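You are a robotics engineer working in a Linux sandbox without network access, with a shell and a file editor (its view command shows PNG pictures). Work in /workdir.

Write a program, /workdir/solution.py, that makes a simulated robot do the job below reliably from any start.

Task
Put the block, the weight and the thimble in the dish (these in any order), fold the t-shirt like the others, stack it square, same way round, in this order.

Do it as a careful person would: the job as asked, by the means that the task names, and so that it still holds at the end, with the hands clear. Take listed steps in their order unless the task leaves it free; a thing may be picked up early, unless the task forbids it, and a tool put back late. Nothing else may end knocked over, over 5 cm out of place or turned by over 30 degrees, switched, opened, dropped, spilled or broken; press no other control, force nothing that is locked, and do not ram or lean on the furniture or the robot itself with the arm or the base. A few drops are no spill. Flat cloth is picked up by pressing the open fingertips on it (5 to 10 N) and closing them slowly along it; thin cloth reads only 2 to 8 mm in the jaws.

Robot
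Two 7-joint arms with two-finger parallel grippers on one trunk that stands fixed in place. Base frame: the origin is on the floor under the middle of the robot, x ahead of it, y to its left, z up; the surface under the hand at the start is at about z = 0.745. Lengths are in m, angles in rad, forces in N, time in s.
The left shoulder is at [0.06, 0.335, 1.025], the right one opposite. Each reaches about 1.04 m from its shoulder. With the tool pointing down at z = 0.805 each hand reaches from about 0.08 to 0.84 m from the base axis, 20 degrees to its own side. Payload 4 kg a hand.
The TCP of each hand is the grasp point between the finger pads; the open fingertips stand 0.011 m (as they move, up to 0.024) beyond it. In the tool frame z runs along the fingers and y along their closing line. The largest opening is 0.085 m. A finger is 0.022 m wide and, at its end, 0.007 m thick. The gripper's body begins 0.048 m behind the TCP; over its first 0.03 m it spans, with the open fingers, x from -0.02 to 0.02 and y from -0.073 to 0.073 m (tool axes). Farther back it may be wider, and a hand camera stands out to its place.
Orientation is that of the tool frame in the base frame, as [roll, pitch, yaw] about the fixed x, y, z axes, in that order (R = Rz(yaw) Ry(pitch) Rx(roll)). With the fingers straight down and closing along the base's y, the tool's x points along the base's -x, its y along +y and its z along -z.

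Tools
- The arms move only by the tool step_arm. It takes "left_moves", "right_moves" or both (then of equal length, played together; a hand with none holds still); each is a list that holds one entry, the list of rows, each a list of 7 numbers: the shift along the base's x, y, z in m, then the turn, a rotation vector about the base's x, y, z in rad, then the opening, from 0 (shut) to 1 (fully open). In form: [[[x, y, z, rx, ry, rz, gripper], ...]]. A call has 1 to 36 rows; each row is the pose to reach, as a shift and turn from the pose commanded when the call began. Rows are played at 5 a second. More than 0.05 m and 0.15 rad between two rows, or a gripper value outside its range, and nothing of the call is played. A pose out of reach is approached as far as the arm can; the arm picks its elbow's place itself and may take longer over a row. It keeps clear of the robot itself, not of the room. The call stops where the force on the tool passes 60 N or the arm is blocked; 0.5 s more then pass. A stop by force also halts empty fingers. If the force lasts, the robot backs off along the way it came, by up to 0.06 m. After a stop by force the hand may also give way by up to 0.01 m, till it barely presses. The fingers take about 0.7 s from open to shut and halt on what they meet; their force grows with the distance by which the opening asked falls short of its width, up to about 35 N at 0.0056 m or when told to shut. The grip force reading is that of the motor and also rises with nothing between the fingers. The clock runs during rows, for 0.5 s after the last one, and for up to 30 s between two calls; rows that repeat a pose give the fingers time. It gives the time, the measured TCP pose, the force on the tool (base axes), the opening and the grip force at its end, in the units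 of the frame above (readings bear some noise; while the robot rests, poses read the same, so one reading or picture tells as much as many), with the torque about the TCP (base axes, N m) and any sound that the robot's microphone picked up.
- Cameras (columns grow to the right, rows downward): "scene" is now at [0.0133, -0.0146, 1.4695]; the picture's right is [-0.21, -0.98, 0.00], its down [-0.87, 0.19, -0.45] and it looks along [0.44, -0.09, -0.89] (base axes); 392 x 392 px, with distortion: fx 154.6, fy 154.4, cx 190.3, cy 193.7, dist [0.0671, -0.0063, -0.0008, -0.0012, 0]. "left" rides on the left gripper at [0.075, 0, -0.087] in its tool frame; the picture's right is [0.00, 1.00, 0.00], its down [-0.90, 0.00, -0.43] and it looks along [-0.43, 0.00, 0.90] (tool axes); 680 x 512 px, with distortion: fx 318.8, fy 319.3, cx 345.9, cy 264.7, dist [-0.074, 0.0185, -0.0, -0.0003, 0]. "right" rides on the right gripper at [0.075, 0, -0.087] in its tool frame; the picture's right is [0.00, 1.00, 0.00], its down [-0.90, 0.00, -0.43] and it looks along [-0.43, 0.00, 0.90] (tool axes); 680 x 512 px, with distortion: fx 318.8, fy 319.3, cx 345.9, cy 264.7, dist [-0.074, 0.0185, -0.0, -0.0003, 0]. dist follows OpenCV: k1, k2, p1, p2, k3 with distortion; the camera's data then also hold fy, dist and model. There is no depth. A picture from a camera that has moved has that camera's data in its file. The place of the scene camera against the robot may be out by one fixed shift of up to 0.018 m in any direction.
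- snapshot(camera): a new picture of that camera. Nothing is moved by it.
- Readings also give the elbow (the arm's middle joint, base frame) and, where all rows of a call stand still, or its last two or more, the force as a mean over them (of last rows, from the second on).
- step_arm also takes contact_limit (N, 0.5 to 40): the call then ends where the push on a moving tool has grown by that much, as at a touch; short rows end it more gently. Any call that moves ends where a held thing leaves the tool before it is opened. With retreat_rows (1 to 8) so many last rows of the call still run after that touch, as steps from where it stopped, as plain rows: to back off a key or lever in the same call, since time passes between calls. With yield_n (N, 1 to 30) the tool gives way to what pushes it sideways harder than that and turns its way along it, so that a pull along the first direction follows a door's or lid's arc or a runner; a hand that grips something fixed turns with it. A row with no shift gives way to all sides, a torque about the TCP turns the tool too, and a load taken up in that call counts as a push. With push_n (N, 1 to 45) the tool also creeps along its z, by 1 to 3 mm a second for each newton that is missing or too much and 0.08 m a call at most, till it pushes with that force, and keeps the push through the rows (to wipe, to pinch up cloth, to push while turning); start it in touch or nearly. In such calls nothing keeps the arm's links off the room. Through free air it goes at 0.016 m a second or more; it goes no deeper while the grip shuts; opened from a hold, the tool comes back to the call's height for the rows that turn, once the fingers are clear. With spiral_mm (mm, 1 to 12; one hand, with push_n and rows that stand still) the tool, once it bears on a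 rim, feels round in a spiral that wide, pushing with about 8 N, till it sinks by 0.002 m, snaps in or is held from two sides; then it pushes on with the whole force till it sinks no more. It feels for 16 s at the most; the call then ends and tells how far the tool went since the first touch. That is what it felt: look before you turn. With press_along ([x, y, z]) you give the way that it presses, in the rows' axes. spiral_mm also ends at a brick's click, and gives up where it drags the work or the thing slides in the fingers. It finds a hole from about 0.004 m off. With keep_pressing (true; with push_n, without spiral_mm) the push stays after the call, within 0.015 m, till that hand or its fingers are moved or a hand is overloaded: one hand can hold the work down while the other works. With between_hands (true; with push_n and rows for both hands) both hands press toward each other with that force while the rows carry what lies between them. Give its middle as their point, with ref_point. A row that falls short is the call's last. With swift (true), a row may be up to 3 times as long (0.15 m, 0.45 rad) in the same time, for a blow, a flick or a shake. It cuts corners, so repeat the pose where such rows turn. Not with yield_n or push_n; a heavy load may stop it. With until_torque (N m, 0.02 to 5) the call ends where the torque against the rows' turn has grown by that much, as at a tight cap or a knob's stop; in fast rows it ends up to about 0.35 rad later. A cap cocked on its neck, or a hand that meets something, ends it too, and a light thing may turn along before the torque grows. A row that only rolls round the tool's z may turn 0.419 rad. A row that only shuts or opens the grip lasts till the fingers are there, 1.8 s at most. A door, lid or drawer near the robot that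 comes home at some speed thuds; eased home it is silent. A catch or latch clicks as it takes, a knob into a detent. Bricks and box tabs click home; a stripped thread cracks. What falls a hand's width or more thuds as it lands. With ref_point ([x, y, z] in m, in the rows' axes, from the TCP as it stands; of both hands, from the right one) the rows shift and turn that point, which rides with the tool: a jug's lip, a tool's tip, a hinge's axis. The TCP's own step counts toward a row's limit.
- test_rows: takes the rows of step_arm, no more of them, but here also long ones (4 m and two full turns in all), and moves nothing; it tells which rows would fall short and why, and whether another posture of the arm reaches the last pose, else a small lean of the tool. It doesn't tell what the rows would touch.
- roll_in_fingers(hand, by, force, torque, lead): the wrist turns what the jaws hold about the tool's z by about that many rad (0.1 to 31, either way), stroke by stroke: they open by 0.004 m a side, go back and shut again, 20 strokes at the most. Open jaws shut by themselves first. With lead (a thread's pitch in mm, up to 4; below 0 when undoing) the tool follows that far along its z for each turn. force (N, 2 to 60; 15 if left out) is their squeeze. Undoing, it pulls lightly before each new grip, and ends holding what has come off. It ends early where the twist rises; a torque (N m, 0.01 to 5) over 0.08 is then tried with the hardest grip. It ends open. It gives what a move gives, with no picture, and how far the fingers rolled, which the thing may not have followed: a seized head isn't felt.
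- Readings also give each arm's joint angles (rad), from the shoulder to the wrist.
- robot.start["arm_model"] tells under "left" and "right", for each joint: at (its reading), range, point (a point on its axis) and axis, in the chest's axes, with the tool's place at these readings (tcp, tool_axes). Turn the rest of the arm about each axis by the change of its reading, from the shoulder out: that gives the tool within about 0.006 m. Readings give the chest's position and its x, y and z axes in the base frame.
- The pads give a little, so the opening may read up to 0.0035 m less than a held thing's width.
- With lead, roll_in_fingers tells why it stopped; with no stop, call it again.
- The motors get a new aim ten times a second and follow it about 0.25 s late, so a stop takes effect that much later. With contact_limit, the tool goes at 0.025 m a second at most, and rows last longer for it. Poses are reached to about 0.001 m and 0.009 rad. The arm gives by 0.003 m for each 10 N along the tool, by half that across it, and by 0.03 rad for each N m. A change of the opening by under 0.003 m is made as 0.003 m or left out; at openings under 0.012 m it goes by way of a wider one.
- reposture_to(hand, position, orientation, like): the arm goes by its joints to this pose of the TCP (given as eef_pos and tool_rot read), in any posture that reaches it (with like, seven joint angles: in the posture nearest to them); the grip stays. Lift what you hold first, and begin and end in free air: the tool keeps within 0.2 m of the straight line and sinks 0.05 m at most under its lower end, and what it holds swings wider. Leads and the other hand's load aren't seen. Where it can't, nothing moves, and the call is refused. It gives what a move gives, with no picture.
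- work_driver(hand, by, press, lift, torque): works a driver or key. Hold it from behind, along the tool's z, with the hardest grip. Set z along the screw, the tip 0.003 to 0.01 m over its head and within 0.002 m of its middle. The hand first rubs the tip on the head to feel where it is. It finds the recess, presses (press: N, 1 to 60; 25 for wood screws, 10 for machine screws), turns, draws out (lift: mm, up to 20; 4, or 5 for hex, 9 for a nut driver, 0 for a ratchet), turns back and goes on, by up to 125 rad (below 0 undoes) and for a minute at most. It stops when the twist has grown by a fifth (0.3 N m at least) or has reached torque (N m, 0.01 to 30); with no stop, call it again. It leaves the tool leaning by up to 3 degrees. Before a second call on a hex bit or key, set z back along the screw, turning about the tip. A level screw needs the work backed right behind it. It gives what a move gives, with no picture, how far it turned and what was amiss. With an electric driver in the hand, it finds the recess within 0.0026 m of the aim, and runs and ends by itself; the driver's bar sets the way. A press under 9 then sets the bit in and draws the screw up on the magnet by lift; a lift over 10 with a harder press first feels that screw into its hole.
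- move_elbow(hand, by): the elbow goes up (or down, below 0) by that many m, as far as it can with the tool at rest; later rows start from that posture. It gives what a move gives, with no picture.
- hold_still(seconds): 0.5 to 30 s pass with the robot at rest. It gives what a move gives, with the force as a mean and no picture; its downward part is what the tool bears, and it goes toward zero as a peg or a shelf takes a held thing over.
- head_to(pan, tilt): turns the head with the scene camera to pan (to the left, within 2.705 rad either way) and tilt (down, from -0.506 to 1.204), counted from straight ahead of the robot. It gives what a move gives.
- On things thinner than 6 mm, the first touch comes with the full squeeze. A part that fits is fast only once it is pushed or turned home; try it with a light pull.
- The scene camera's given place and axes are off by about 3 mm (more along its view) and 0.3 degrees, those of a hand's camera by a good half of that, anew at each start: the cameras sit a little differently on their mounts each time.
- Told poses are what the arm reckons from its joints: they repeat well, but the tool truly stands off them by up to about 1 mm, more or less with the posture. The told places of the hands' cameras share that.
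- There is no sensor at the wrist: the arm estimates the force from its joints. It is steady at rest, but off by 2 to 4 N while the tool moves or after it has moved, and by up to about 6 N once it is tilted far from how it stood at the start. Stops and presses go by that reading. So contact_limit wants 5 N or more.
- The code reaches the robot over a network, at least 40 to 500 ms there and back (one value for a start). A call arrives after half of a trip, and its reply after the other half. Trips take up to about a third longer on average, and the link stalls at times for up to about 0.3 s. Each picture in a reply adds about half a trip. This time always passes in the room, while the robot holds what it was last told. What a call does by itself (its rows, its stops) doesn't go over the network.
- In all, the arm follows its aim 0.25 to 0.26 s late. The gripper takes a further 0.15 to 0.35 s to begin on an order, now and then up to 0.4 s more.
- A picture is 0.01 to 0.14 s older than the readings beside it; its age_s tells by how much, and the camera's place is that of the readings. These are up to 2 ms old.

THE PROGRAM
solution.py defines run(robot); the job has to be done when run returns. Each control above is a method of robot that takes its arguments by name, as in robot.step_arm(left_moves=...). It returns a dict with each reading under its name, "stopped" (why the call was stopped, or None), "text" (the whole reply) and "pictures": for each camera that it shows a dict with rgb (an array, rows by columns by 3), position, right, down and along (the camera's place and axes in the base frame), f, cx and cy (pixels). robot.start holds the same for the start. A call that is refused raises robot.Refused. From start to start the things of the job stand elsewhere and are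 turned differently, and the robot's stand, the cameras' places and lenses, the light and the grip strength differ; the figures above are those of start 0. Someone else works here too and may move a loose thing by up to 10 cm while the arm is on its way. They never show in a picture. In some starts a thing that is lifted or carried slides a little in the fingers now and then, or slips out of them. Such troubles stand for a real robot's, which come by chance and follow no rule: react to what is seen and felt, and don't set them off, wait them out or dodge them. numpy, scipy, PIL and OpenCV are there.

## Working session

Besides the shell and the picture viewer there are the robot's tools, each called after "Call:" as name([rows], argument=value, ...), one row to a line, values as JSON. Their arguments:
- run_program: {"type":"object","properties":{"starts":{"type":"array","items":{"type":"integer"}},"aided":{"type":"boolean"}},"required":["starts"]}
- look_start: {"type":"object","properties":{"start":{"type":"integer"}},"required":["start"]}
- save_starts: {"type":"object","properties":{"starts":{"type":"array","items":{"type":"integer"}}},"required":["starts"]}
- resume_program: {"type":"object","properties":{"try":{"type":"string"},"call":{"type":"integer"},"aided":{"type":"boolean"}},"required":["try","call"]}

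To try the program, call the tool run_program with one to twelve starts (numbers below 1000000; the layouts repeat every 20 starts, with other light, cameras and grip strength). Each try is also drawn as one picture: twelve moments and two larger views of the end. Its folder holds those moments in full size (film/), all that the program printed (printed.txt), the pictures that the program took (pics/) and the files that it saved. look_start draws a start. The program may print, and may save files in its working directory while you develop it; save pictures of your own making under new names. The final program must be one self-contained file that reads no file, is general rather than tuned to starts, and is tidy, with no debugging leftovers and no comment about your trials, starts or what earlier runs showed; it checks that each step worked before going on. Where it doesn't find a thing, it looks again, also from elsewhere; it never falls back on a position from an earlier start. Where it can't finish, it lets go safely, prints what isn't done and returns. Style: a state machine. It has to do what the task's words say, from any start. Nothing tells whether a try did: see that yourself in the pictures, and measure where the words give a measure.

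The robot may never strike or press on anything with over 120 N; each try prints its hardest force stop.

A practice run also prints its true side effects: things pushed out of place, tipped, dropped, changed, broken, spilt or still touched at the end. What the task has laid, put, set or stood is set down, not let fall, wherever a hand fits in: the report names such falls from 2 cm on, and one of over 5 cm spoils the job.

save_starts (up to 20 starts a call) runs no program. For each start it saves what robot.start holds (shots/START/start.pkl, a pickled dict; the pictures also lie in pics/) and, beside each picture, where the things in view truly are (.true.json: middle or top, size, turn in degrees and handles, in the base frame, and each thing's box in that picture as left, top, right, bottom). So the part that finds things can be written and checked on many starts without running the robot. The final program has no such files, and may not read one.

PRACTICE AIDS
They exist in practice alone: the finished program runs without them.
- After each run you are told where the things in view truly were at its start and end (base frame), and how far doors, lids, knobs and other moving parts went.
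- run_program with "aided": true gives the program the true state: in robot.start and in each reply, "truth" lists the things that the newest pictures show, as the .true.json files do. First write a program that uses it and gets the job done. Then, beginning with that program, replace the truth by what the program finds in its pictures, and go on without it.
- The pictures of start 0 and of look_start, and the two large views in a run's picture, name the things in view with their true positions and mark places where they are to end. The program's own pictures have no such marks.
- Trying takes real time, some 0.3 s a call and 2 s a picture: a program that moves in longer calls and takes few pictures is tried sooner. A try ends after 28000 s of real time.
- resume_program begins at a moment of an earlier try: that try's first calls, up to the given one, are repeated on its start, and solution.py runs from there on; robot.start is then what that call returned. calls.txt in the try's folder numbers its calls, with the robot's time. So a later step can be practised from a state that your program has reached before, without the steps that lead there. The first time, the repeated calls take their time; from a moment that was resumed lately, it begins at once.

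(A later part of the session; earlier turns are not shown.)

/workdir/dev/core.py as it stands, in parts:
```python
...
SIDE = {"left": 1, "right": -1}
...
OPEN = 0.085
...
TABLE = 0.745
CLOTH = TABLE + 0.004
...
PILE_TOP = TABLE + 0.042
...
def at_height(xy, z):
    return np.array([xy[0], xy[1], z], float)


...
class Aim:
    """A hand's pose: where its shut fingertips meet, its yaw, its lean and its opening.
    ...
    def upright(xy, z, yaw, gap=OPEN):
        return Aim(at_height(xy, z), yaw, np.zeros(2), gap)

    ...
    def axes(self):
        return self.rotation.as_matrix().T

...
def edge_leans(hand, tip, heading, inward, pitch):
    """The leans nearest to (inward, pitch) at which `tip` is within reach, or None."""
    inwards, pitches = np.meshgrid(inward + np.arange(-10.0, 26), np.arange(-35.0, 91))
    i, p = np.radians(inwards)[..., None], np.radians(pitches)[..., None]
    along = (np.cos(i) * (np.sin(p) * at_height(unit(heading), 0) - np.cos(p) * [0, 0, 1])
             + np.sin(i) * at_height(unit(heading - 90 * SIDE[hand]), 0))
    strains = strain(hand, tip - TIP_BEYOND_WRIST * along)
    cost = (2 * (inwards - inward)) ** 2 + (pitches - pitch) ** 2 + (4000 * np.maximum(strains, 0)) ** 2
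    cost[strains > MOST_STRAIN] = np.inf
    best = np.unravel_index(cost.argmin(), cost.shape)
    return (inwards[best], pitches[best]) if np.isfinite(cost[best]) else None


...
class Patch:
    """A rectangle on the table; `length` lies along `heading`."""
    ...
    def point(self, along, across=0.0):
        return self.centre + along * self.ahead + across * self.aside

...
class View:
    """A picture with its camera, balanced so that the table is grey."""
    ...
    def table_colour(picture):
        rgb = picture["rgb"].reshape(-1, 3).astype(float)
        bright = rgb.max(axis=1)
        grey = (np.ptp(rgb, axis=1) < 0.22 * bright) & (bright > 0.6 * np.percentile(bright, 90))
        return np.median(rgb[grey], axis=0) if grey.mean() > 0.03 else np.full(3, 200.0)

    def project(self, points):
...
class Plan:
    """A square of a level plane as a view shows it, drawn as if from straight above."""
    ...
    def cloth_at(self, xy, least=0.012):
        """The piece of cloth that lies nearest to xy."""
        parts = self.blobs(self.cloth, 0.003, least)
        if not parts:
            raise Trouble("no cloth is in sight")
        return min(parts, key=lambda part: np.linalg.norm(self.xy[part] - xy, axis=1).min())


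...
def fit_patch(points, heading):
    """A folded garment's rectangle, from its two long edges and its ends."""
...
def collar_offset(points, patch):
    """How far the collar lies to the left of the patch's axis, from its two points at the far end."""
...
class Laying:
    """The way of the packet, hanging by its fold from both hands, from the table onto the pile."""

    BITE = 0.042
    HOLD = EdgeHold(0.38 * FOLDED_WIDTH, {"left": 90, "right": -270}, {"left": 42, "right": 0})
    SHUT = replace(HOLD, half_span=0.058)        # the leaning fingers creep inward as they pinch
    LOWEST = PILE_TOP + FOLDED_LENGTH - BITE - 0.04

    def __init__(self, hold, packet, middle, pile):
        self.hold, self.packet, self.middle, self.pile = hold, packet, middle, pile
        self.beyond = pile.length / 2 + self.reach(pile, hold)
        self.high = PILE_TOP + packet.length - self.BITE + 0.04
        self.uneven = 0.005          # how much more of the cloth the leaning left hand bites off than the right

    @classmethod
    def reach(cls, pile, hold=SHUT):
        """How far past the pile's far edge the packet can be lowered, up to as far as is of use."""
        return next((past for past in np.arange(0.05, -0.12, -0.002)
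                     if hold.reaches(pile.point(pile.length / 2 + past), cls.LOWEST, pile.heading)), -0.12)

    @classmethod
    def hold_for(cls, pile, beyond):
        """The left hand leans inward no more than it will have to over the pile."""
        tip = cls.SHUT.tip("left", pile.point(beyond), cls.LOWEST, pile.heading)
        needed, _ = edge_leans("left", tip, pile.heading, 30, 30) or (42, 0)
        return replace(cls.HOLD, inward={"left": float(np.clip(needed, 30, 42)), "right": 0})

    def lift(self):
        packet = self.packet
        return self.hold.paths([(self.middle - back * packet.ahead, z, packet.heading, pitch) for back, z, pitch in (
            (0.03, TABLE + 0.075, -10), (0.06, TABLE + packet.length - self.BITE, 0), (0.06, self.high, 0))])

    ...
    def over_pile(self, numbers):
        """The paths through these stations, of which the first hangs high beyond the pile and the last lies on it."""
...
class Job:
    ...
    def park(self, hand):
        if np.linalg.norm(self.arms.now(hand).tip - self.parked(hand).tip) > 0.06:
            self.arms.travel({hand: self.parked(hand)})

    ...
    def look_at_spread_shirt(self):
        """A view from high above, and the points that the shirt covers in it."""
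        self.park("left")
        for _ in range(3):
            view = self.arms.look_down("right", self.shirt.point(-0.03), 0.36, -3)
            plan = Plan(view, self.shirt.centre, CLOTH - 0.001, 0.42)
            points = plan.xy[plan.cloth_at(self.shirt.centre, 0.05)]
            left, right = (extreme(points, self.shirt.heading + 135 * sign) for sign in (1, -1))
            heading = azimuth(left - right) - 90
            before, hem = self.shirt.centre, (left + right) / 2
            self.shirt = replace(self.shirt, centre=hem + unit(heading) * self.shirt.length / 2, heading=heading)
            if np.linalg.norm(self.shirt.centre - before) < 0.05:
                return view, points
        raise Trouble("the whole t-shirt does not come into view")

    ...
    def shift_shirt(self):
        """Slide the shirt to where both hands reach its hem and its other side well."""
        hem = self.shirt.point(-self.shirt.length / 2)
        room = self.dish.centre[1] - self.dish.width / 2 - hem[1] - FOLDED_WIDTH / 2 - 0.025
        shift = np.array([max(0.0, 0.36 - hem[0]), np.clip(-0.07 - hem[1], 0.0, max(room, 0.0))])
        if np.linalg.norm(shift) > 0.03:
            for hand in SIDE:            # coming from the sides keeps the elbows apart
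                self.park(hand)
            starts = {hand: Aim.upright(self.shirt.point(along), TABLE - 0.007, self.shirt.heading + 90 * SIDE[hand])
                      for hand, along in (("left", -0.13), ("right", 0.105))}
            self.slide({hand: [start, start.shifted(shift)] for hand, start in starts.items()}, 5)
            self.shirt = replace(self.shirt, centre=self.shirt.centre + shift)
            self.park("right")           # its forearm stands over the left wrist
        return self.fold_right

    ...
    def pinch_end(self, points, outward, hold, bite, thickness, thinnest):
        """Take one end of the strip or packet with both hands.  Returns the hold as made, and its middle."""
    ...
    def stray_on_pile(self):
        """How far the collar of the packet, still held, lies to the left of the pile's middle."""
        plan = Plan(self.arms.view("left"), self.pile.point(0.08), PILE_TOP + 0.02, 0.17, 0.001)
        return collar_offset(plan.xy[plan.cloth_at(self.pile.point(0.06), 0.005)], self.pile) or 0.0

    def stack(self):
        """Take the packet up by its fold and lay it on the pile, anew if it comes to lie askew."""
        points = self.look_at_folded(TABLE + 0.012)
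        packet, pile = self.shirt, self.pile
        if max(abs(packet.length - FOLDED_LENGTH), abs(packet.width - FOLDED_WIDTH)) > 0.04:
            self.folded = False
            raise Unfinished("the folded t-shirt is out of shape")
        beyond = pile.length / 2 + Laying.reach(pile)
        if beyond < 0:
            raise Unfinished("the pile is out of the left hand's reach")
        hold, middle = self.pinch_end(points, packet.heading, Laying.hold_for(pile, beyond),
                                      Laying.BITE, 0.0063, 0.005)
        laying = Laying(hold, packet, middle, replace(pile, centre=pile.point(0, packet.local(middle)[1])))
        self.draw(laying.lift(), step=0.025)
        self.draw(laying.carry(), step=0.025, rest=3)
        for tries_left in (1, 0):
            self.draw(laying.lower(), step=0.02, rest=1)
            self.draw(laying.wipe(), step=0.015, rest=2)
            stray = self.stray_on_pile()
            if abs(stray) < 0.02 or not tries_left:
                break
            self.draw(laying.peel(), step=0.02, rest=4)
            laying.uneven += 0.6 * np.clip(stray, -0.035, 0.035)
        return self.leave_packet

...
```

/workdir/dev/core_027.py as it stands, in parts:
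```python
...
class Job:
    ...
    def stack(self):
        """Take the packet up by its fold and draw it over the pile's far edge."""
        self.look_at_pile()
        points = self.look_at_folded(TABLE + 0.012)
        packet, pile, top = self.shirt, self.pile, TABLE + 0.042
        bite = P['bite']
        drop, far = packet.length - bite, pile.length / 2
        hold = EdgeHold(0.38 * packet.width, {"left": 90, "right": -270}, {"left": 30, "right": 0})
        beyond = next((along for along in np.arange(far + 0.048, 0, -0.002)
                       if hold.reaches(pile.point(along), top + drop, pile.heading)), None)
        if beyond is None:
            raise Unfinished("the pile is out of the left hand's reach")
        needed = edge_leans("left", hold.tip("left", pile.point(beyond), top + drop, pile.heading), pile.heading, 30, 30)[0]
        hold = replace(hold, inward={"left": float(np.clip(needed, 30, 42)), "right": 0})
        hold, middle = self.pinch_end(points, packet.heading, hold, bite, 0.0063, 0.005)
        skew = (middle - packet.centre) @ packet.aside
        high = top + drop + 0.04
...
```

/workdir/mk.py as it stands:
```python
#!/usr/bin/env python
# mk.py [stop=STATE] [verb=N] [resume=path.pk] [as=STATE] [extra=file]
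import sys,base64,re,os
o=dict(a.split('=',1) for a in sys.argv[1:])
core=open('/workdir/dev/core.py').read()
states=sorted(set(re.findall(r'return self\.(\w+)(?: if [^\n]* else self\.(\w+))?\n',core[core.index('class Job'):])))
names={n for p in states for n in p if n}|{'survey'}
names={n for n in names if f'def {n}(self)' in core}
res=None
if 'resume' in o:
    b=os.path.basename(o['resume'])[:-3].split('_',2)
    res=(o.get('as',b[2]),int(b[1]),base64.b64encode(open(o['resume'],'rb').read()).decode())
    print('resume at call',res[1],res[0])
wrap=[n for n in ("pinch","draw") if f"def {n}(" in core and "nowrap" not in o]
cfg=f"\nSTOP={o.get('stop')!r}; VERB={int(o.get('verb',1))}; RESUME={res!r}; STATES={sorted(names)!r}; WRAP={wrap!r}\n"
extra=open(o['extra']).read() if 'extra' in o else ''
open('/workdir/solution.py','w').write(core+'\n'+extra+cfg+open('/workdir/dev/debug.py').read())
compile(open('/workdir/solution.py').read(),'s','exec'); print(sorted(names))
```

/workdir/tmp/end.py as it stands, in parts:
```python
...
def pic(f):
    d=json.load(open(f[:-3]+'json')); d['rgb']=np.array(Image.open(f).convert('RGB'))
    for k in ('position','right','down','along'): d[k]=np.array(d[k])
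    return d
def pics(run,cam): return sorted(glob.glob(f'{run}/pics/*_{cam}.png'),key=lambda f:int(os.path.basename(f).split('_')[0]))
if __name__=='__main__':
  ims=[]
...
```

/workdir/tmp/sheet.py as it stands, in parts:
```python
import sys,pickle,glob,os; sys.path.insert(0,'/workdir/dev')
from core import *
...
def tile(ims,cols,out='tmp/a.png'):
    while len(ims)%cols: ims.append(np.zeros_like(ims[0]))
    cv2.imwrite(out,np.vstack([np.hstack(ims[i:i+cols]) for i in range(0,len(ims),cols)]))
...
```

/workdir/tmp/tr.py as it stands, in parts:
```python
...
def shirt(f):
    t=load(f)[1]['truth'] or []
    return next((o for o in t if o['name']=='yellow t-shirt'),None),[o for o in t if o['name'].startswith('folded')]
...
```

```bash
cd /workdir; python tmp/end.py 038 2000:.424,-.479,-98 2004:.504,-.412,-81 2009:.47,-.442,-92 2011:.466,-.462,-92 2012:.537,-.447,-80 2013:.402,-.447,-89 2015:.421,-.509,-83 2018:.504,-.464,-81 2010:.597,-.528,-89 2014:.58,-.539,-90 2008:.458,-.605,-84 2007:.501,-.568,-102; for s in 2007 2008 2014; do echo $s; ls runs/038_start$s/pics | grep png | tail -7 | tr '\n' ' '; echo; tail -22 runs/038_start$s/calls.txt | tr '\n' ';'; echo; done
```

```text
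2000 near,right,far,left mm [-8. -2.  4. -3.] collar 0.009
2004 near,right,far,left mm [-12.   1.   0.  -2.] collar -0.006
2009 near,right,far,left mm [-4.  1. -1.  4.] collar 0.012
2011 near,right,far,left mm [-1. -5. -5. -4.] collar 0.004
2012 near,right,far,left mm [-13.  -4.   4.   0.] collar 0.004
2013 near,right,far,left mm [-6.  1. -4.  0.] collar 0.006
2015 near,right,far,left mm [ 1. -6. -1.  3.] collar 0.015
2018 near,right,far,left mm [-12.   3.   4.  -5.] collar -0.001
2010 near,right,far,left mm [-8. -1. -3.  3.] collar 0.01
2014 near,right,far,left mm [-10.   9.   4.  -3.] collar -0.018
2008 near,right,far,left mm [-13.  18.   8. -13.] collar -0.028
2007 near,right,far,left mm [-12.   6.   6.  -5.] collar -0.021
2007
127_right.png 137_right.png 139_right.png 141_left.png 142_right.png 152_left.png 159_right.png 
107 213.7 s step_arm;108 219.7 s step_arm;109 219.8 s snapshot;110 223.6 s step_arm;111 223.7 s snapshot;112 229.9 s step_arm;113 230.0 s snapshot;114 230.3 s snapshot;115 231.7 s step_arm;116 233.3 s step_arm;117 235.8 s step_arm;118 239.1 s step_arm;119 246.1 s step_arm;120 247.7 s step_arm;121 252.6 s step_arm;122 252.7 s snapshot;123 254.5 s step_arm;124 256.2 s step_arm;125 257.3 s step_arm;126 263.1 s step_arm;127 265.5 s step_arm;128 265.6 s snapshot;
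2008
128_right.png 137_right.png 139_right.png 141_left.png 142_right.png 152_left.png 159_right.png 
106 236.5 s step_arm;107 242.7 s step_arm;108 243.0 s snapshot;109 247.1 s step_arm;110 247.4 s snapshot;111 254.2 s step_arm;112 254.4 s snapshot;113 254.9 s snapshot;114 257.2 s step_arm;115 259.0 s step_arm;116 261.3 s step_arm;117 264.7 s step_arm;118 271.1 s step_arm;119 273.1 s step_arm;120 278.5 s step_arm;121 278.8 s snapshot;122 280.8 s step_arm;123 282.7 s step_arm;124 283.9 s step_arm;125 290.1 s step_arm;126 292.8 s step_arm;127 293.1 s snapshot;
2014
162_right.png 168_right.png 170_right.png 172_left.png 173_right.png 182_left.png 189_right.png 
133 327.1 s step_arm;134 329.9 s step_arm;135 330.0 s snapshot;136 333.8 s step_arm;137 333.9 s snapshot;138 340.3 s step_arm;139 340.4 s snapshot;140 340.7 s snapshot;141 342.0 s step_arm;142 343.6 s step_arm;143 345.6 s step_arm;144 348.9 s step_arm;145 355.6 s step_arm;146 358.0 s step_arm;147 363.7 s step_arm;148 363.8 s snapshot;149 365.6 s step_arm;150 367.2 s step_arm;151 368.3 s step_arm;152 374.1 s step_arm;153 376.6 s step_arm;154 376.7 s snapshot;
```

View /workdir/tmp/a.png

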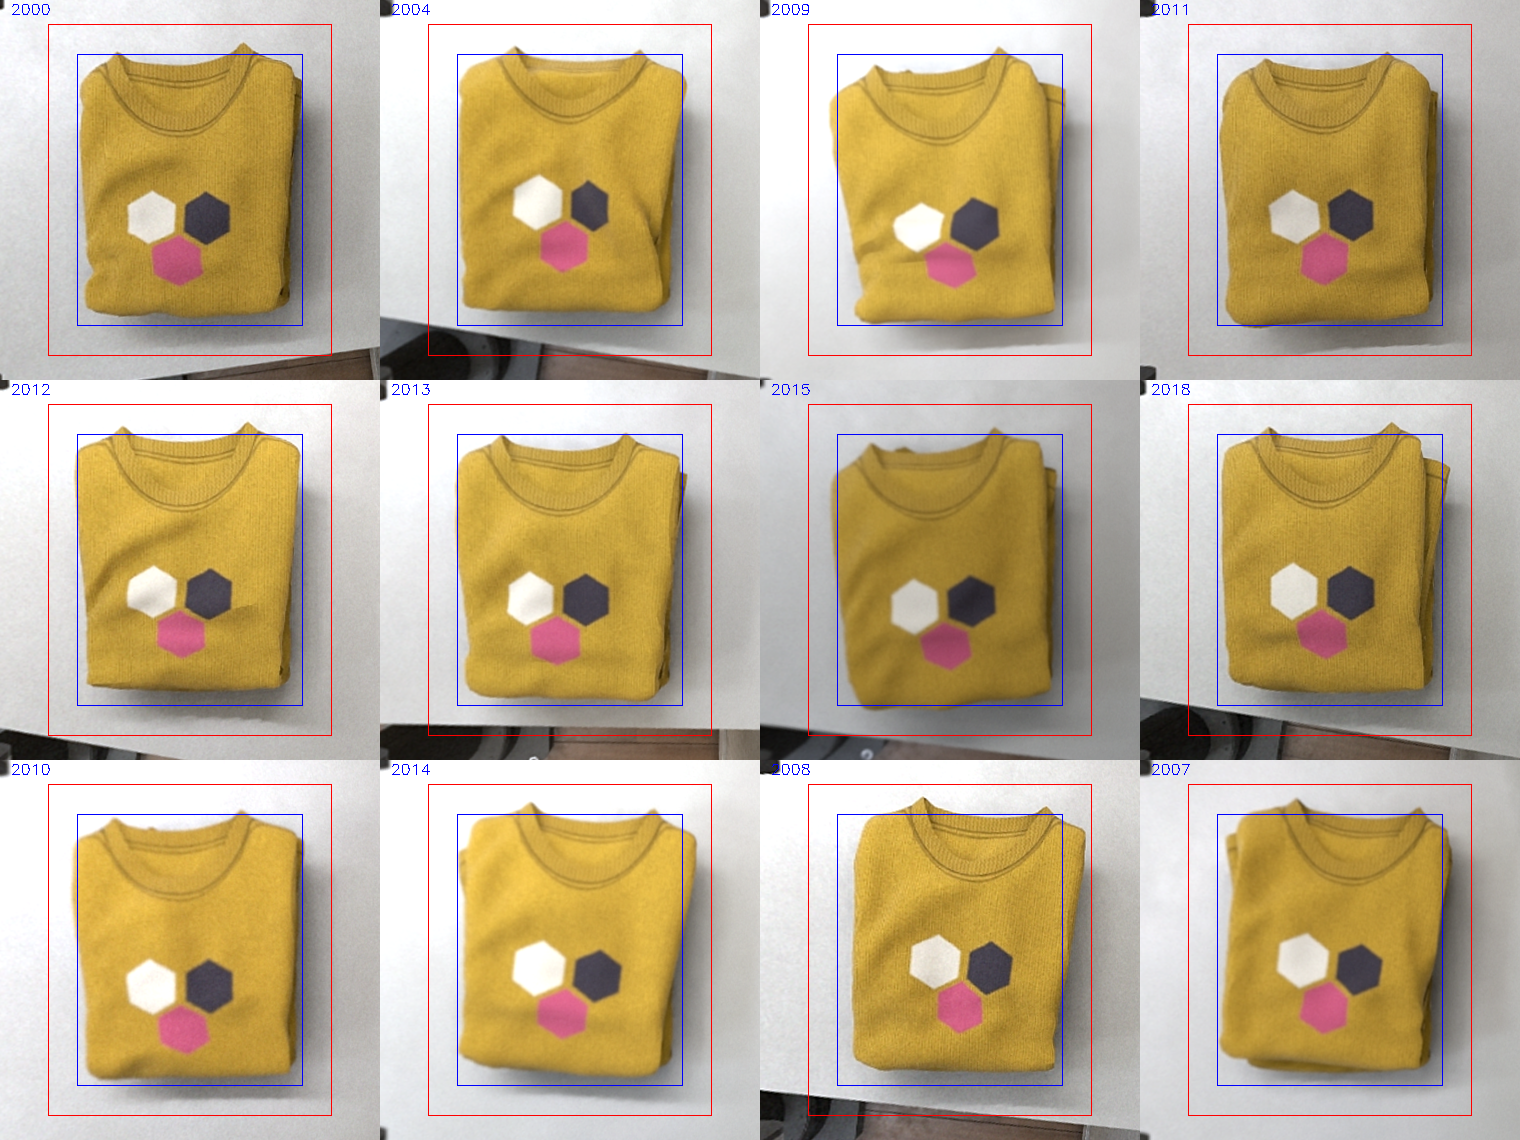

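```bash
cd /workdir; cat > tmp/held.py <<'E'
import sys,json; sys.path.insert(0,'/workdir/tmp')
from end import *
def pile_fit(run):
    fs=pics(run,'right'); w=View.table_colour(pic(fs[0])); out=None
    for f in fs[-8:-1]:
        d=pic(f)
        if abs(d['position'][2]-1.126)<0.006:
            v=View(d,w); near=d['position'][:2]+[0,-0.075]; plan=Plan(v,near,TABLE+0.036,0.3,0.001)
            out=fit_patch(plan.xy[plan.cloth_at(near)],0.0)
    return out
def draw(v,p,z,c=0.0,reach=0.16,px=380):
    s=np.linspace(reach,-reach,px); A,B=np.meshgrid(s+c,s,indexing='ij'); xy=p.centre+A[...,None]*p.ahead+B[...,None]*p.aside
    im=cv2.remap(np.clip(v.rgb*215,0,255).astype(np.uint8),v.project(np.dstack([xy,np.full(xy.shape[:2],z)])).astype(np.float32),None,cv2.INTER_CUBIC)[:,:,::-1].copy()
    k=px/(2*reach); l,w=p.length/2,p.width/2
    cv2.rectangle(im,(int(px/2-w*k),int(px/2-(l-c)*k)),(int(px/2+w*k),int(px/2+(l+c)*k)),(255,0,0),1); cv2.line(im,(px//2,0),(px//2,px),(255,0,0))
    return im
if __name__=='__main__':
  ims=[]
  for run in sys.argv[1:]:
    p=pile_fit(run); fs=pics(run,'left'); v=View(pic(fs[-1]),View.table_colour(pic(fs[0])))
    plan=Plan(v,p.point(0.08),PILE_TOP+0.02,0.17,0.001); held=collar_offset(plan.xy[plan.cloth_at(p.point(0.06),0.005)],p)
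    fr=pics(run,'right'); v2=View(pic(fr[-1]),View.table_colour(pic(fr[0]))); plan=Plan(v2,p.centre,PILE_TOP+0.015,0.3,0.001)
    end=collar_offset(plan.xy[plan.cloth_at(p.centre)],p)
    print(run[5:],'pile',p.centre.round(3),round(p.heading,1),'held',held,'end',end, 'inw',round(Laying.hold_for(p,p.length/2+Laying.reach(p)).inward['left']))
    if len(ims)<8: im=draw(v,p,PILE_TOP+0.02); cv2.putText(im,run[-4:],(10,14),0,0.5,(255,0,0)); ims.append(im)
  tile(ims,4)
E
python tmp/held.py runs/038_start{2008,2007,2014,2018,2015,2009,2000,2010,2004,2011,2012,2013} runs/036_*
```

```text
038_start2008 pile [ 0.453 -0.603] 6.1 held -0.018 end -0.031 inw 42
038_start2007 pile [ 0.501 -0.563] -12.4 held -0.017 end -0.026 inw 42
038_start2014 pile [ 0.579 -0.534] -0.7 held -0.012 end -0.022 inw 42
038_start2018 pile [ 0.503 -0.462] 9.2 held 0.005 end -0.003 inw 31
038_start2015 pile [ 0.416 -0.503] 7.5 held 0.015 end 0.007 inw 31
038_start2009 pile [ 0.466 -0.437] -1.7 held 0.011 end 0.006 inw 30
038_start2000 pile [ 0.422 -0.474] -7.9 held 0.005 end 0.004 inw 31
038_start2010 pile [ 0.598 -0.523] 1.0 held 0.013 end 0.005 inw 42
038_start2004 pile [ 0.502 -0.41 ] 8.6 held -0.002 end -0.007 inw 30
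038_start2011 pile [ 0.461 -0.459] -2.0 held -0.009 end 0.001 inw 31
038_start2012 pile [ 0.535 -0.443] 9.9 held 0.004 end 0.0 inw 31
038_start2013 pile [ 0.399 -0.444] 0.9 held 0.007 end 0.002 inw 30
036_start1001 pile [ 0.39  -0.594] 9.7 held -0.006 end -0.016 inw 41
036_start1002 pile [ 0.358 -0.461] -2.4 held 0.001 end 0.0 inw 30
036_start1003 pile [ 0.427 -0.52 ] 26.4 held 0.01 end 0.004 inw 31
036_start1005 pile [ 0.486 -0.448] 24.6 held -0.004 end -0.007 inw 30
036_start1006 pile [ 0.338 -0.428] -1.1 held 0.004 end 0.0 inw 30
036_start1007 pile [ 0.5   -0.564] -12.3 held 0.007 end 0.002 inw 42
036_start1008 pile [ 0.454 -0.601] 6.4 held -0.002 end -0.015 inw 42
036_start1010 pile [ 0.593 -0.53 ] -0.7 held 0.016 end 0.017 inw 42
036_start1014 pile [ 0.58  -0.538] -1.5 held 0.011 end 0.0 inw 42
036_start1016 pile [ 0.585 -0.504] -2.3 held -0.002 end -0.012 inw 41
036_start1017 pile [ 0.346 -0.455] -2.8 held 0.0 end -0.005 inw 30
036_start1019 pile [ 0.529 -0.417] 18.2 held 0.0 end -0.007 inw 30
```

View /workdir/tmp/a.png

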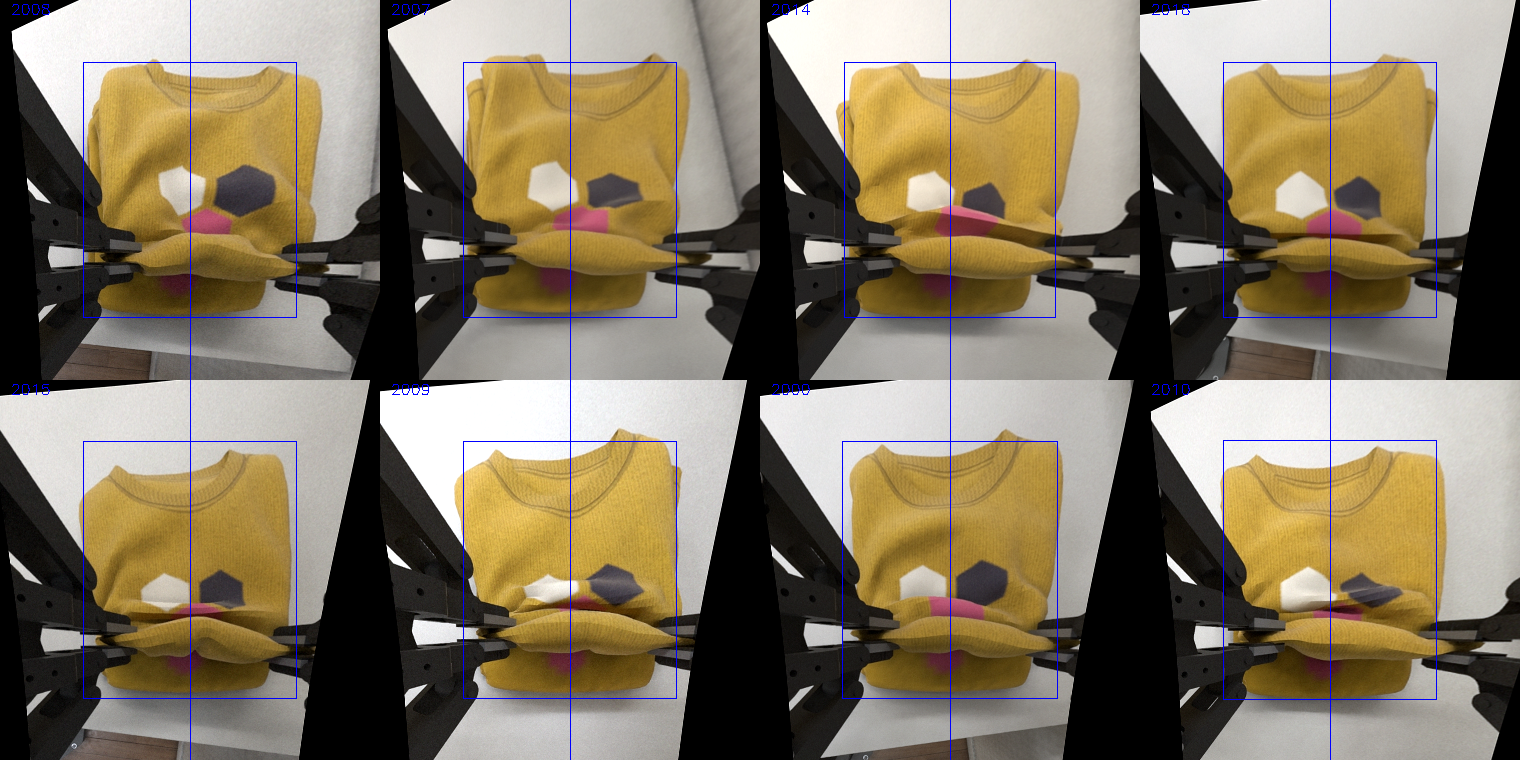

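```bash
cd /workdir; cat > tmp/ln.py <<'E'
import sys; sys.path.insert(0,'/workdir/dev')
from core import *
for name,(x,y,h) in {'8':(.453,-.603,6.1),'7':(.501,-.563,-12.4),'14':(.579,-.534,-.7),'10':(.595,-.527,0),'1':(.39,-.594,9.7),'16':(.585,-.504,-2.3),'18':(.503,-.462,9.2)}.items():
    p=Patch(np.array([x,y]),h,.215,.179); b=p.length/2+Laying.reach(p); hold=replace(Laying.hold_for(p,b),half_span=0.058)
    pk=Patch(np.array([.49,-.07]),0,.218,.172); L=Laying(hold,pk,pk.point(.067),p); P=L.over_pile(range(7))
    f=lambda a:(round(np.degrees(np.arcsin(-a.axes[2][:2]@p.aside))),round(np.degrees(np.arctan2(a.axes[2][:2]@p.ahead,-a.axes[2][2]))))
    print(name,round(hold.inward['left']),'L',*[f(a) for a in P['left']],'R',*[f(a)[1] for a in P['right']])
E
python tmp/ln.py; cat > tmp/pk.py <<'E'
import sys,json; sys.path.insert(0,'/workdir/tmp')
from held import *
ims=[[],[]]
for run in sys.argv[1:]:
    fs=pics(run,'right'); w=View.table_colour(pic(fs[0]))
    c=[f for f in fs[-12:] if abs(pic(f)['position'][2]-1.096)<0.006]
    for row,f,z,r in ((0,c[0],CLOTH+0.002,0.24),(1,c[-1],TABLE+0.012,0.14)):
        d=pic(f); v=View(d,w); near=d['position'][:2]+[0,-0.075]; plan=Plan(v,near,z,0.4); p=fit_patch(plan.xy[plan.cloth_at(near)],0.0)
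        im=draw(v,p,z,0,r,340); cv2.putText(im,run[-4:],(10,14),0,0.5,(255,0,0)); ims[row].append(im)
tile(ims[0]+ims[1],len(ims[0]))
E
python tmp/pk.py runs/038_start2018 runs/036_start1003 runs/038_start2008 runs/038_start2007
```

```text
8 42 L (53, 53) (51, 51) (48, 39) (45, 33) (44, 27) (43, 20) (43, 10) R 53 51 39 33 27 20 10
7 42 L (43, 84) (43, 80) (44, 57) (43, 41) (44, 32) (43, 22) (42, 12) R 60 60 57 41 32 22 12
14 42 L (48, 83) (48, 79) (46, 54) (44, 39) (44, 31) (43, 21) (42, 12) R 60 60 54 39 31 21 12
10 42 L (48, 82) (48, 79) (47, 55) (45, 40) (44, 32) (43, 23) (43, 12) R 60 60 55 40 32 23 12
1 41 L (46, 38) (44, 34) (42, 30) (41, 29) (41, 22) (41, 13) (41, 3) R 38 34 30 29 22 13 3
16 41 L (45, 72) (45, 70) (44, 47) (42, 34) (42, 27) (41, 20) (41, 10) R 60 60 47 34 27 20 10
18 31 L (34, 35) (32, 32) (31, 30) (31, 30) (31, 25) (31, 20) (31, 10) R 35 32 30 30 25 20 10
```

View /workdir/tmp/a.png

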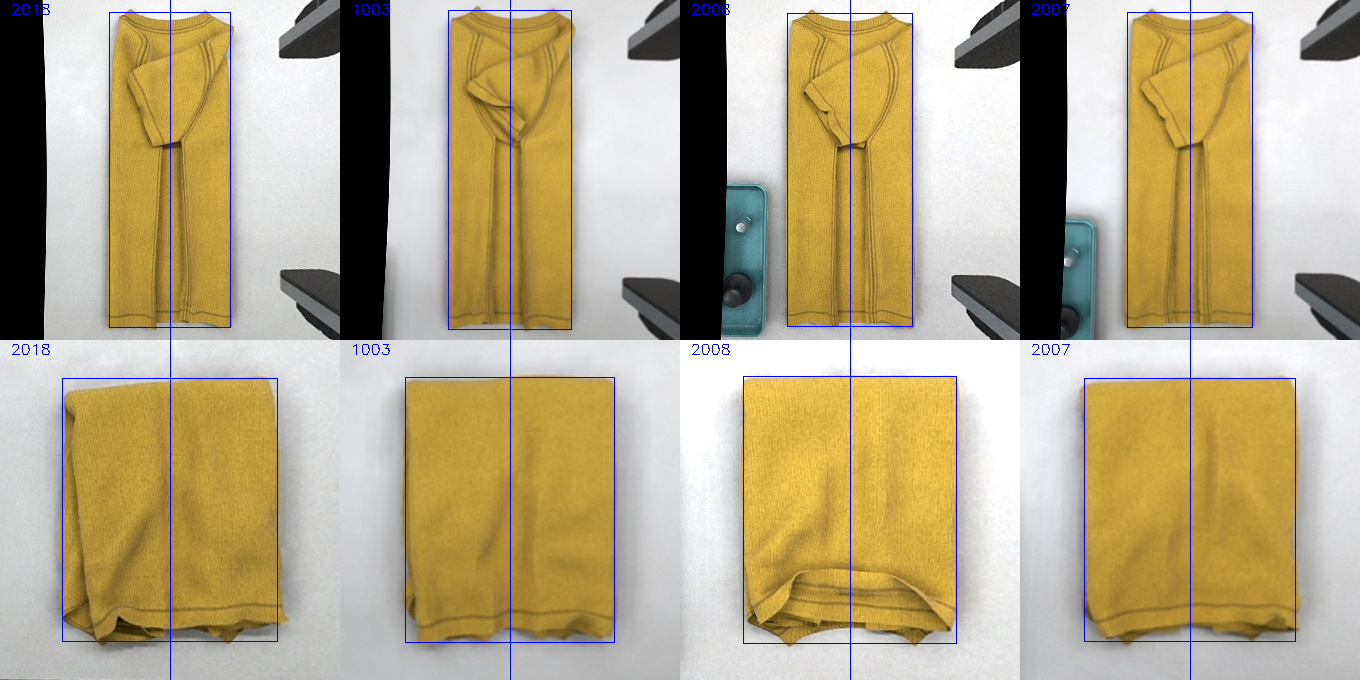

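```bash
cd /workdir; python - <<'E'
s=open('dev/core.py').read()
def rep(a,b):
    global s
    assert s.count(a)==1,(s.count(a),a)
    s=s.replace(a,b)
rep('''            for hand in SIDE:            # coming from the sides keeps the elbows apart
                self.park(hand)
            starts = {hand: Aim.upright(self.shirt.point(along), TABLE - 0.007, self.shirt.heading + 90 * SIDE[hand])
                      for hand, along in (("left", -0.13), ("right", 0.105))}
''','''            self.park("left")
            # Each hand leans a little, which keeps the left wrist clear of the right forearm.
            starts = {hand: Aim(at_height(self.shirt.point(along), TABLE - 0.006), self.shirt.heading + 90 * SIDE[hand],
                                -7 * SIDE[hand] * self.shirt.aside, OPEN)
                      for hand, along in (("left", -0.13), ("right", 0.105))}
''')
rep("inward + np.arange(-10.0, 26)","inward + np.arange(-10.0, 38)")
rep('''{"left": 42, "right": 0})
    SHUT''','''{"left": 30, "right": 0})
    SHUT''')
a=s.index('    @classmethod\n    def hold_for'); b=s.index('    def lift(self):')
s=s[:a]+s[b:]
rep('''        beyond = pile.length / 2 + Laying.reach(pile)
        if beyond < 0:
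''','''        if Laying.reach(pile) < -pile.length / 2:
''')
rep('''        hold, middle = self.pinch_end(points, packet.heading, Laying.hold_for(pile, beyond),
                                      Laying.BITE, 0.0063, 0.005)
''','''        hold, middle = self.pinch_end(points, packet.heading, Laying.HOLD, Laying.BITE, 0.0063, 0.005)
''')
rep('''        return collar_offset(plan.xy[plan.cloth_at(self.pile.point(0.06), 0.005)], self.pile) or 0.0
''','''        offset = collar_offset(plan.xy[plan.cloth_at(self.pile.point(0.06), 0.005)], self.pile)
        return 0.0 if offset is None else offset - 0.004     # the slanting view shows it a little too far left
''')
rep("if abs(stray) < 0.02 or not tries_left:","if abs(stray) < 0.015 or not tries_left:")
rep("laying.uneven += 0.6 * np.clip","laying.uneven += 0.5 * np.clip")
open('dev/core.py','w').write(s)
E
sed -i 's/hold=replace(Laying.hold_for(p,b),half_span=0.058)/hold=Laying.SHUT/; s/print(name,round/print(name,round(Laying.reach(p)*1000),round/' tmp/ln.py; python tmp/ln.py; grep -n "inward" dev/core.py | sed -n 1,40p | cut -c1-150 | tail -8
```

```text
8 50 30 L (48, 62) (48, 57) (44, 49) (42, 41) (41, 37) (40, 30) (40, 19) R 60 57 49 41 37 30 19
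7 40 30 L (41, 84) (41, 80) (37, 61) (34, 47) (33, 40) (33, 30) (33, 21) R 60 60 60 47 40 30 21
14 50 30 L (46, 83) (47, 80) (39, 61) (37, 47) (35, 42) (34, 33) (34, 23) R 60 60 60 47 42 33 23
10 44 30 L (46, 83) (47, 79) (40, 61) (37, 48) (35, 43) (34, 34) (34, 24) R 60 60 60 48 43 34 24
1 50 30 L (43, 46) (41, 43) (39, 40) (39, 29) (39, 22) (38, 13) (38, 4) R 46 43 40 29 22 13 4
16 50 30 L (41, 74) (41, 72) (36, 53) (33, 43) (33, 36) (32, 27) (33, 16) R 60 60 53 43 36 27 16
18 50 30 L (32, 38) (32, 32) (30, 30) (30, 30) (30, 25) (30, 20) (30, 10) R 38 32 30 30 25 20 10
176:    cost = (2 * (inwards - inward)) ** 2 + (pitches - pitch) ** 2 + (4000 * np.maximum(strains, 0)) ** 2
179:    return (inwards[best], pitches[best]) if np.isfinite(cost[best]) else None
187:    inward: dict
190:        corner = FINGER_WIDTH / 2 * np.sin(np.radians(self.inward[hand]))
194:        return all(edge_leans(hand, self.tip(hand, middle, z, heading), heading, self.inward[hand], 0)
204:                leans = edge_leans(hand, tip, heading, self.inward[hand], pitch)
677:    SHUT = replace(HOLD, half_span=0.058)        # the leaning fingers creep inward as they pinch
1170:                                          edge_aim(hand, None, heading, hold.yaw[hand], hold.inward[hand], tilt, gap),
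```

```bash
cd /workdir; ./mk.py verb=0 >/dev/null; cp dev/core.py dev/core_039.py
```

```text
(no output)
```

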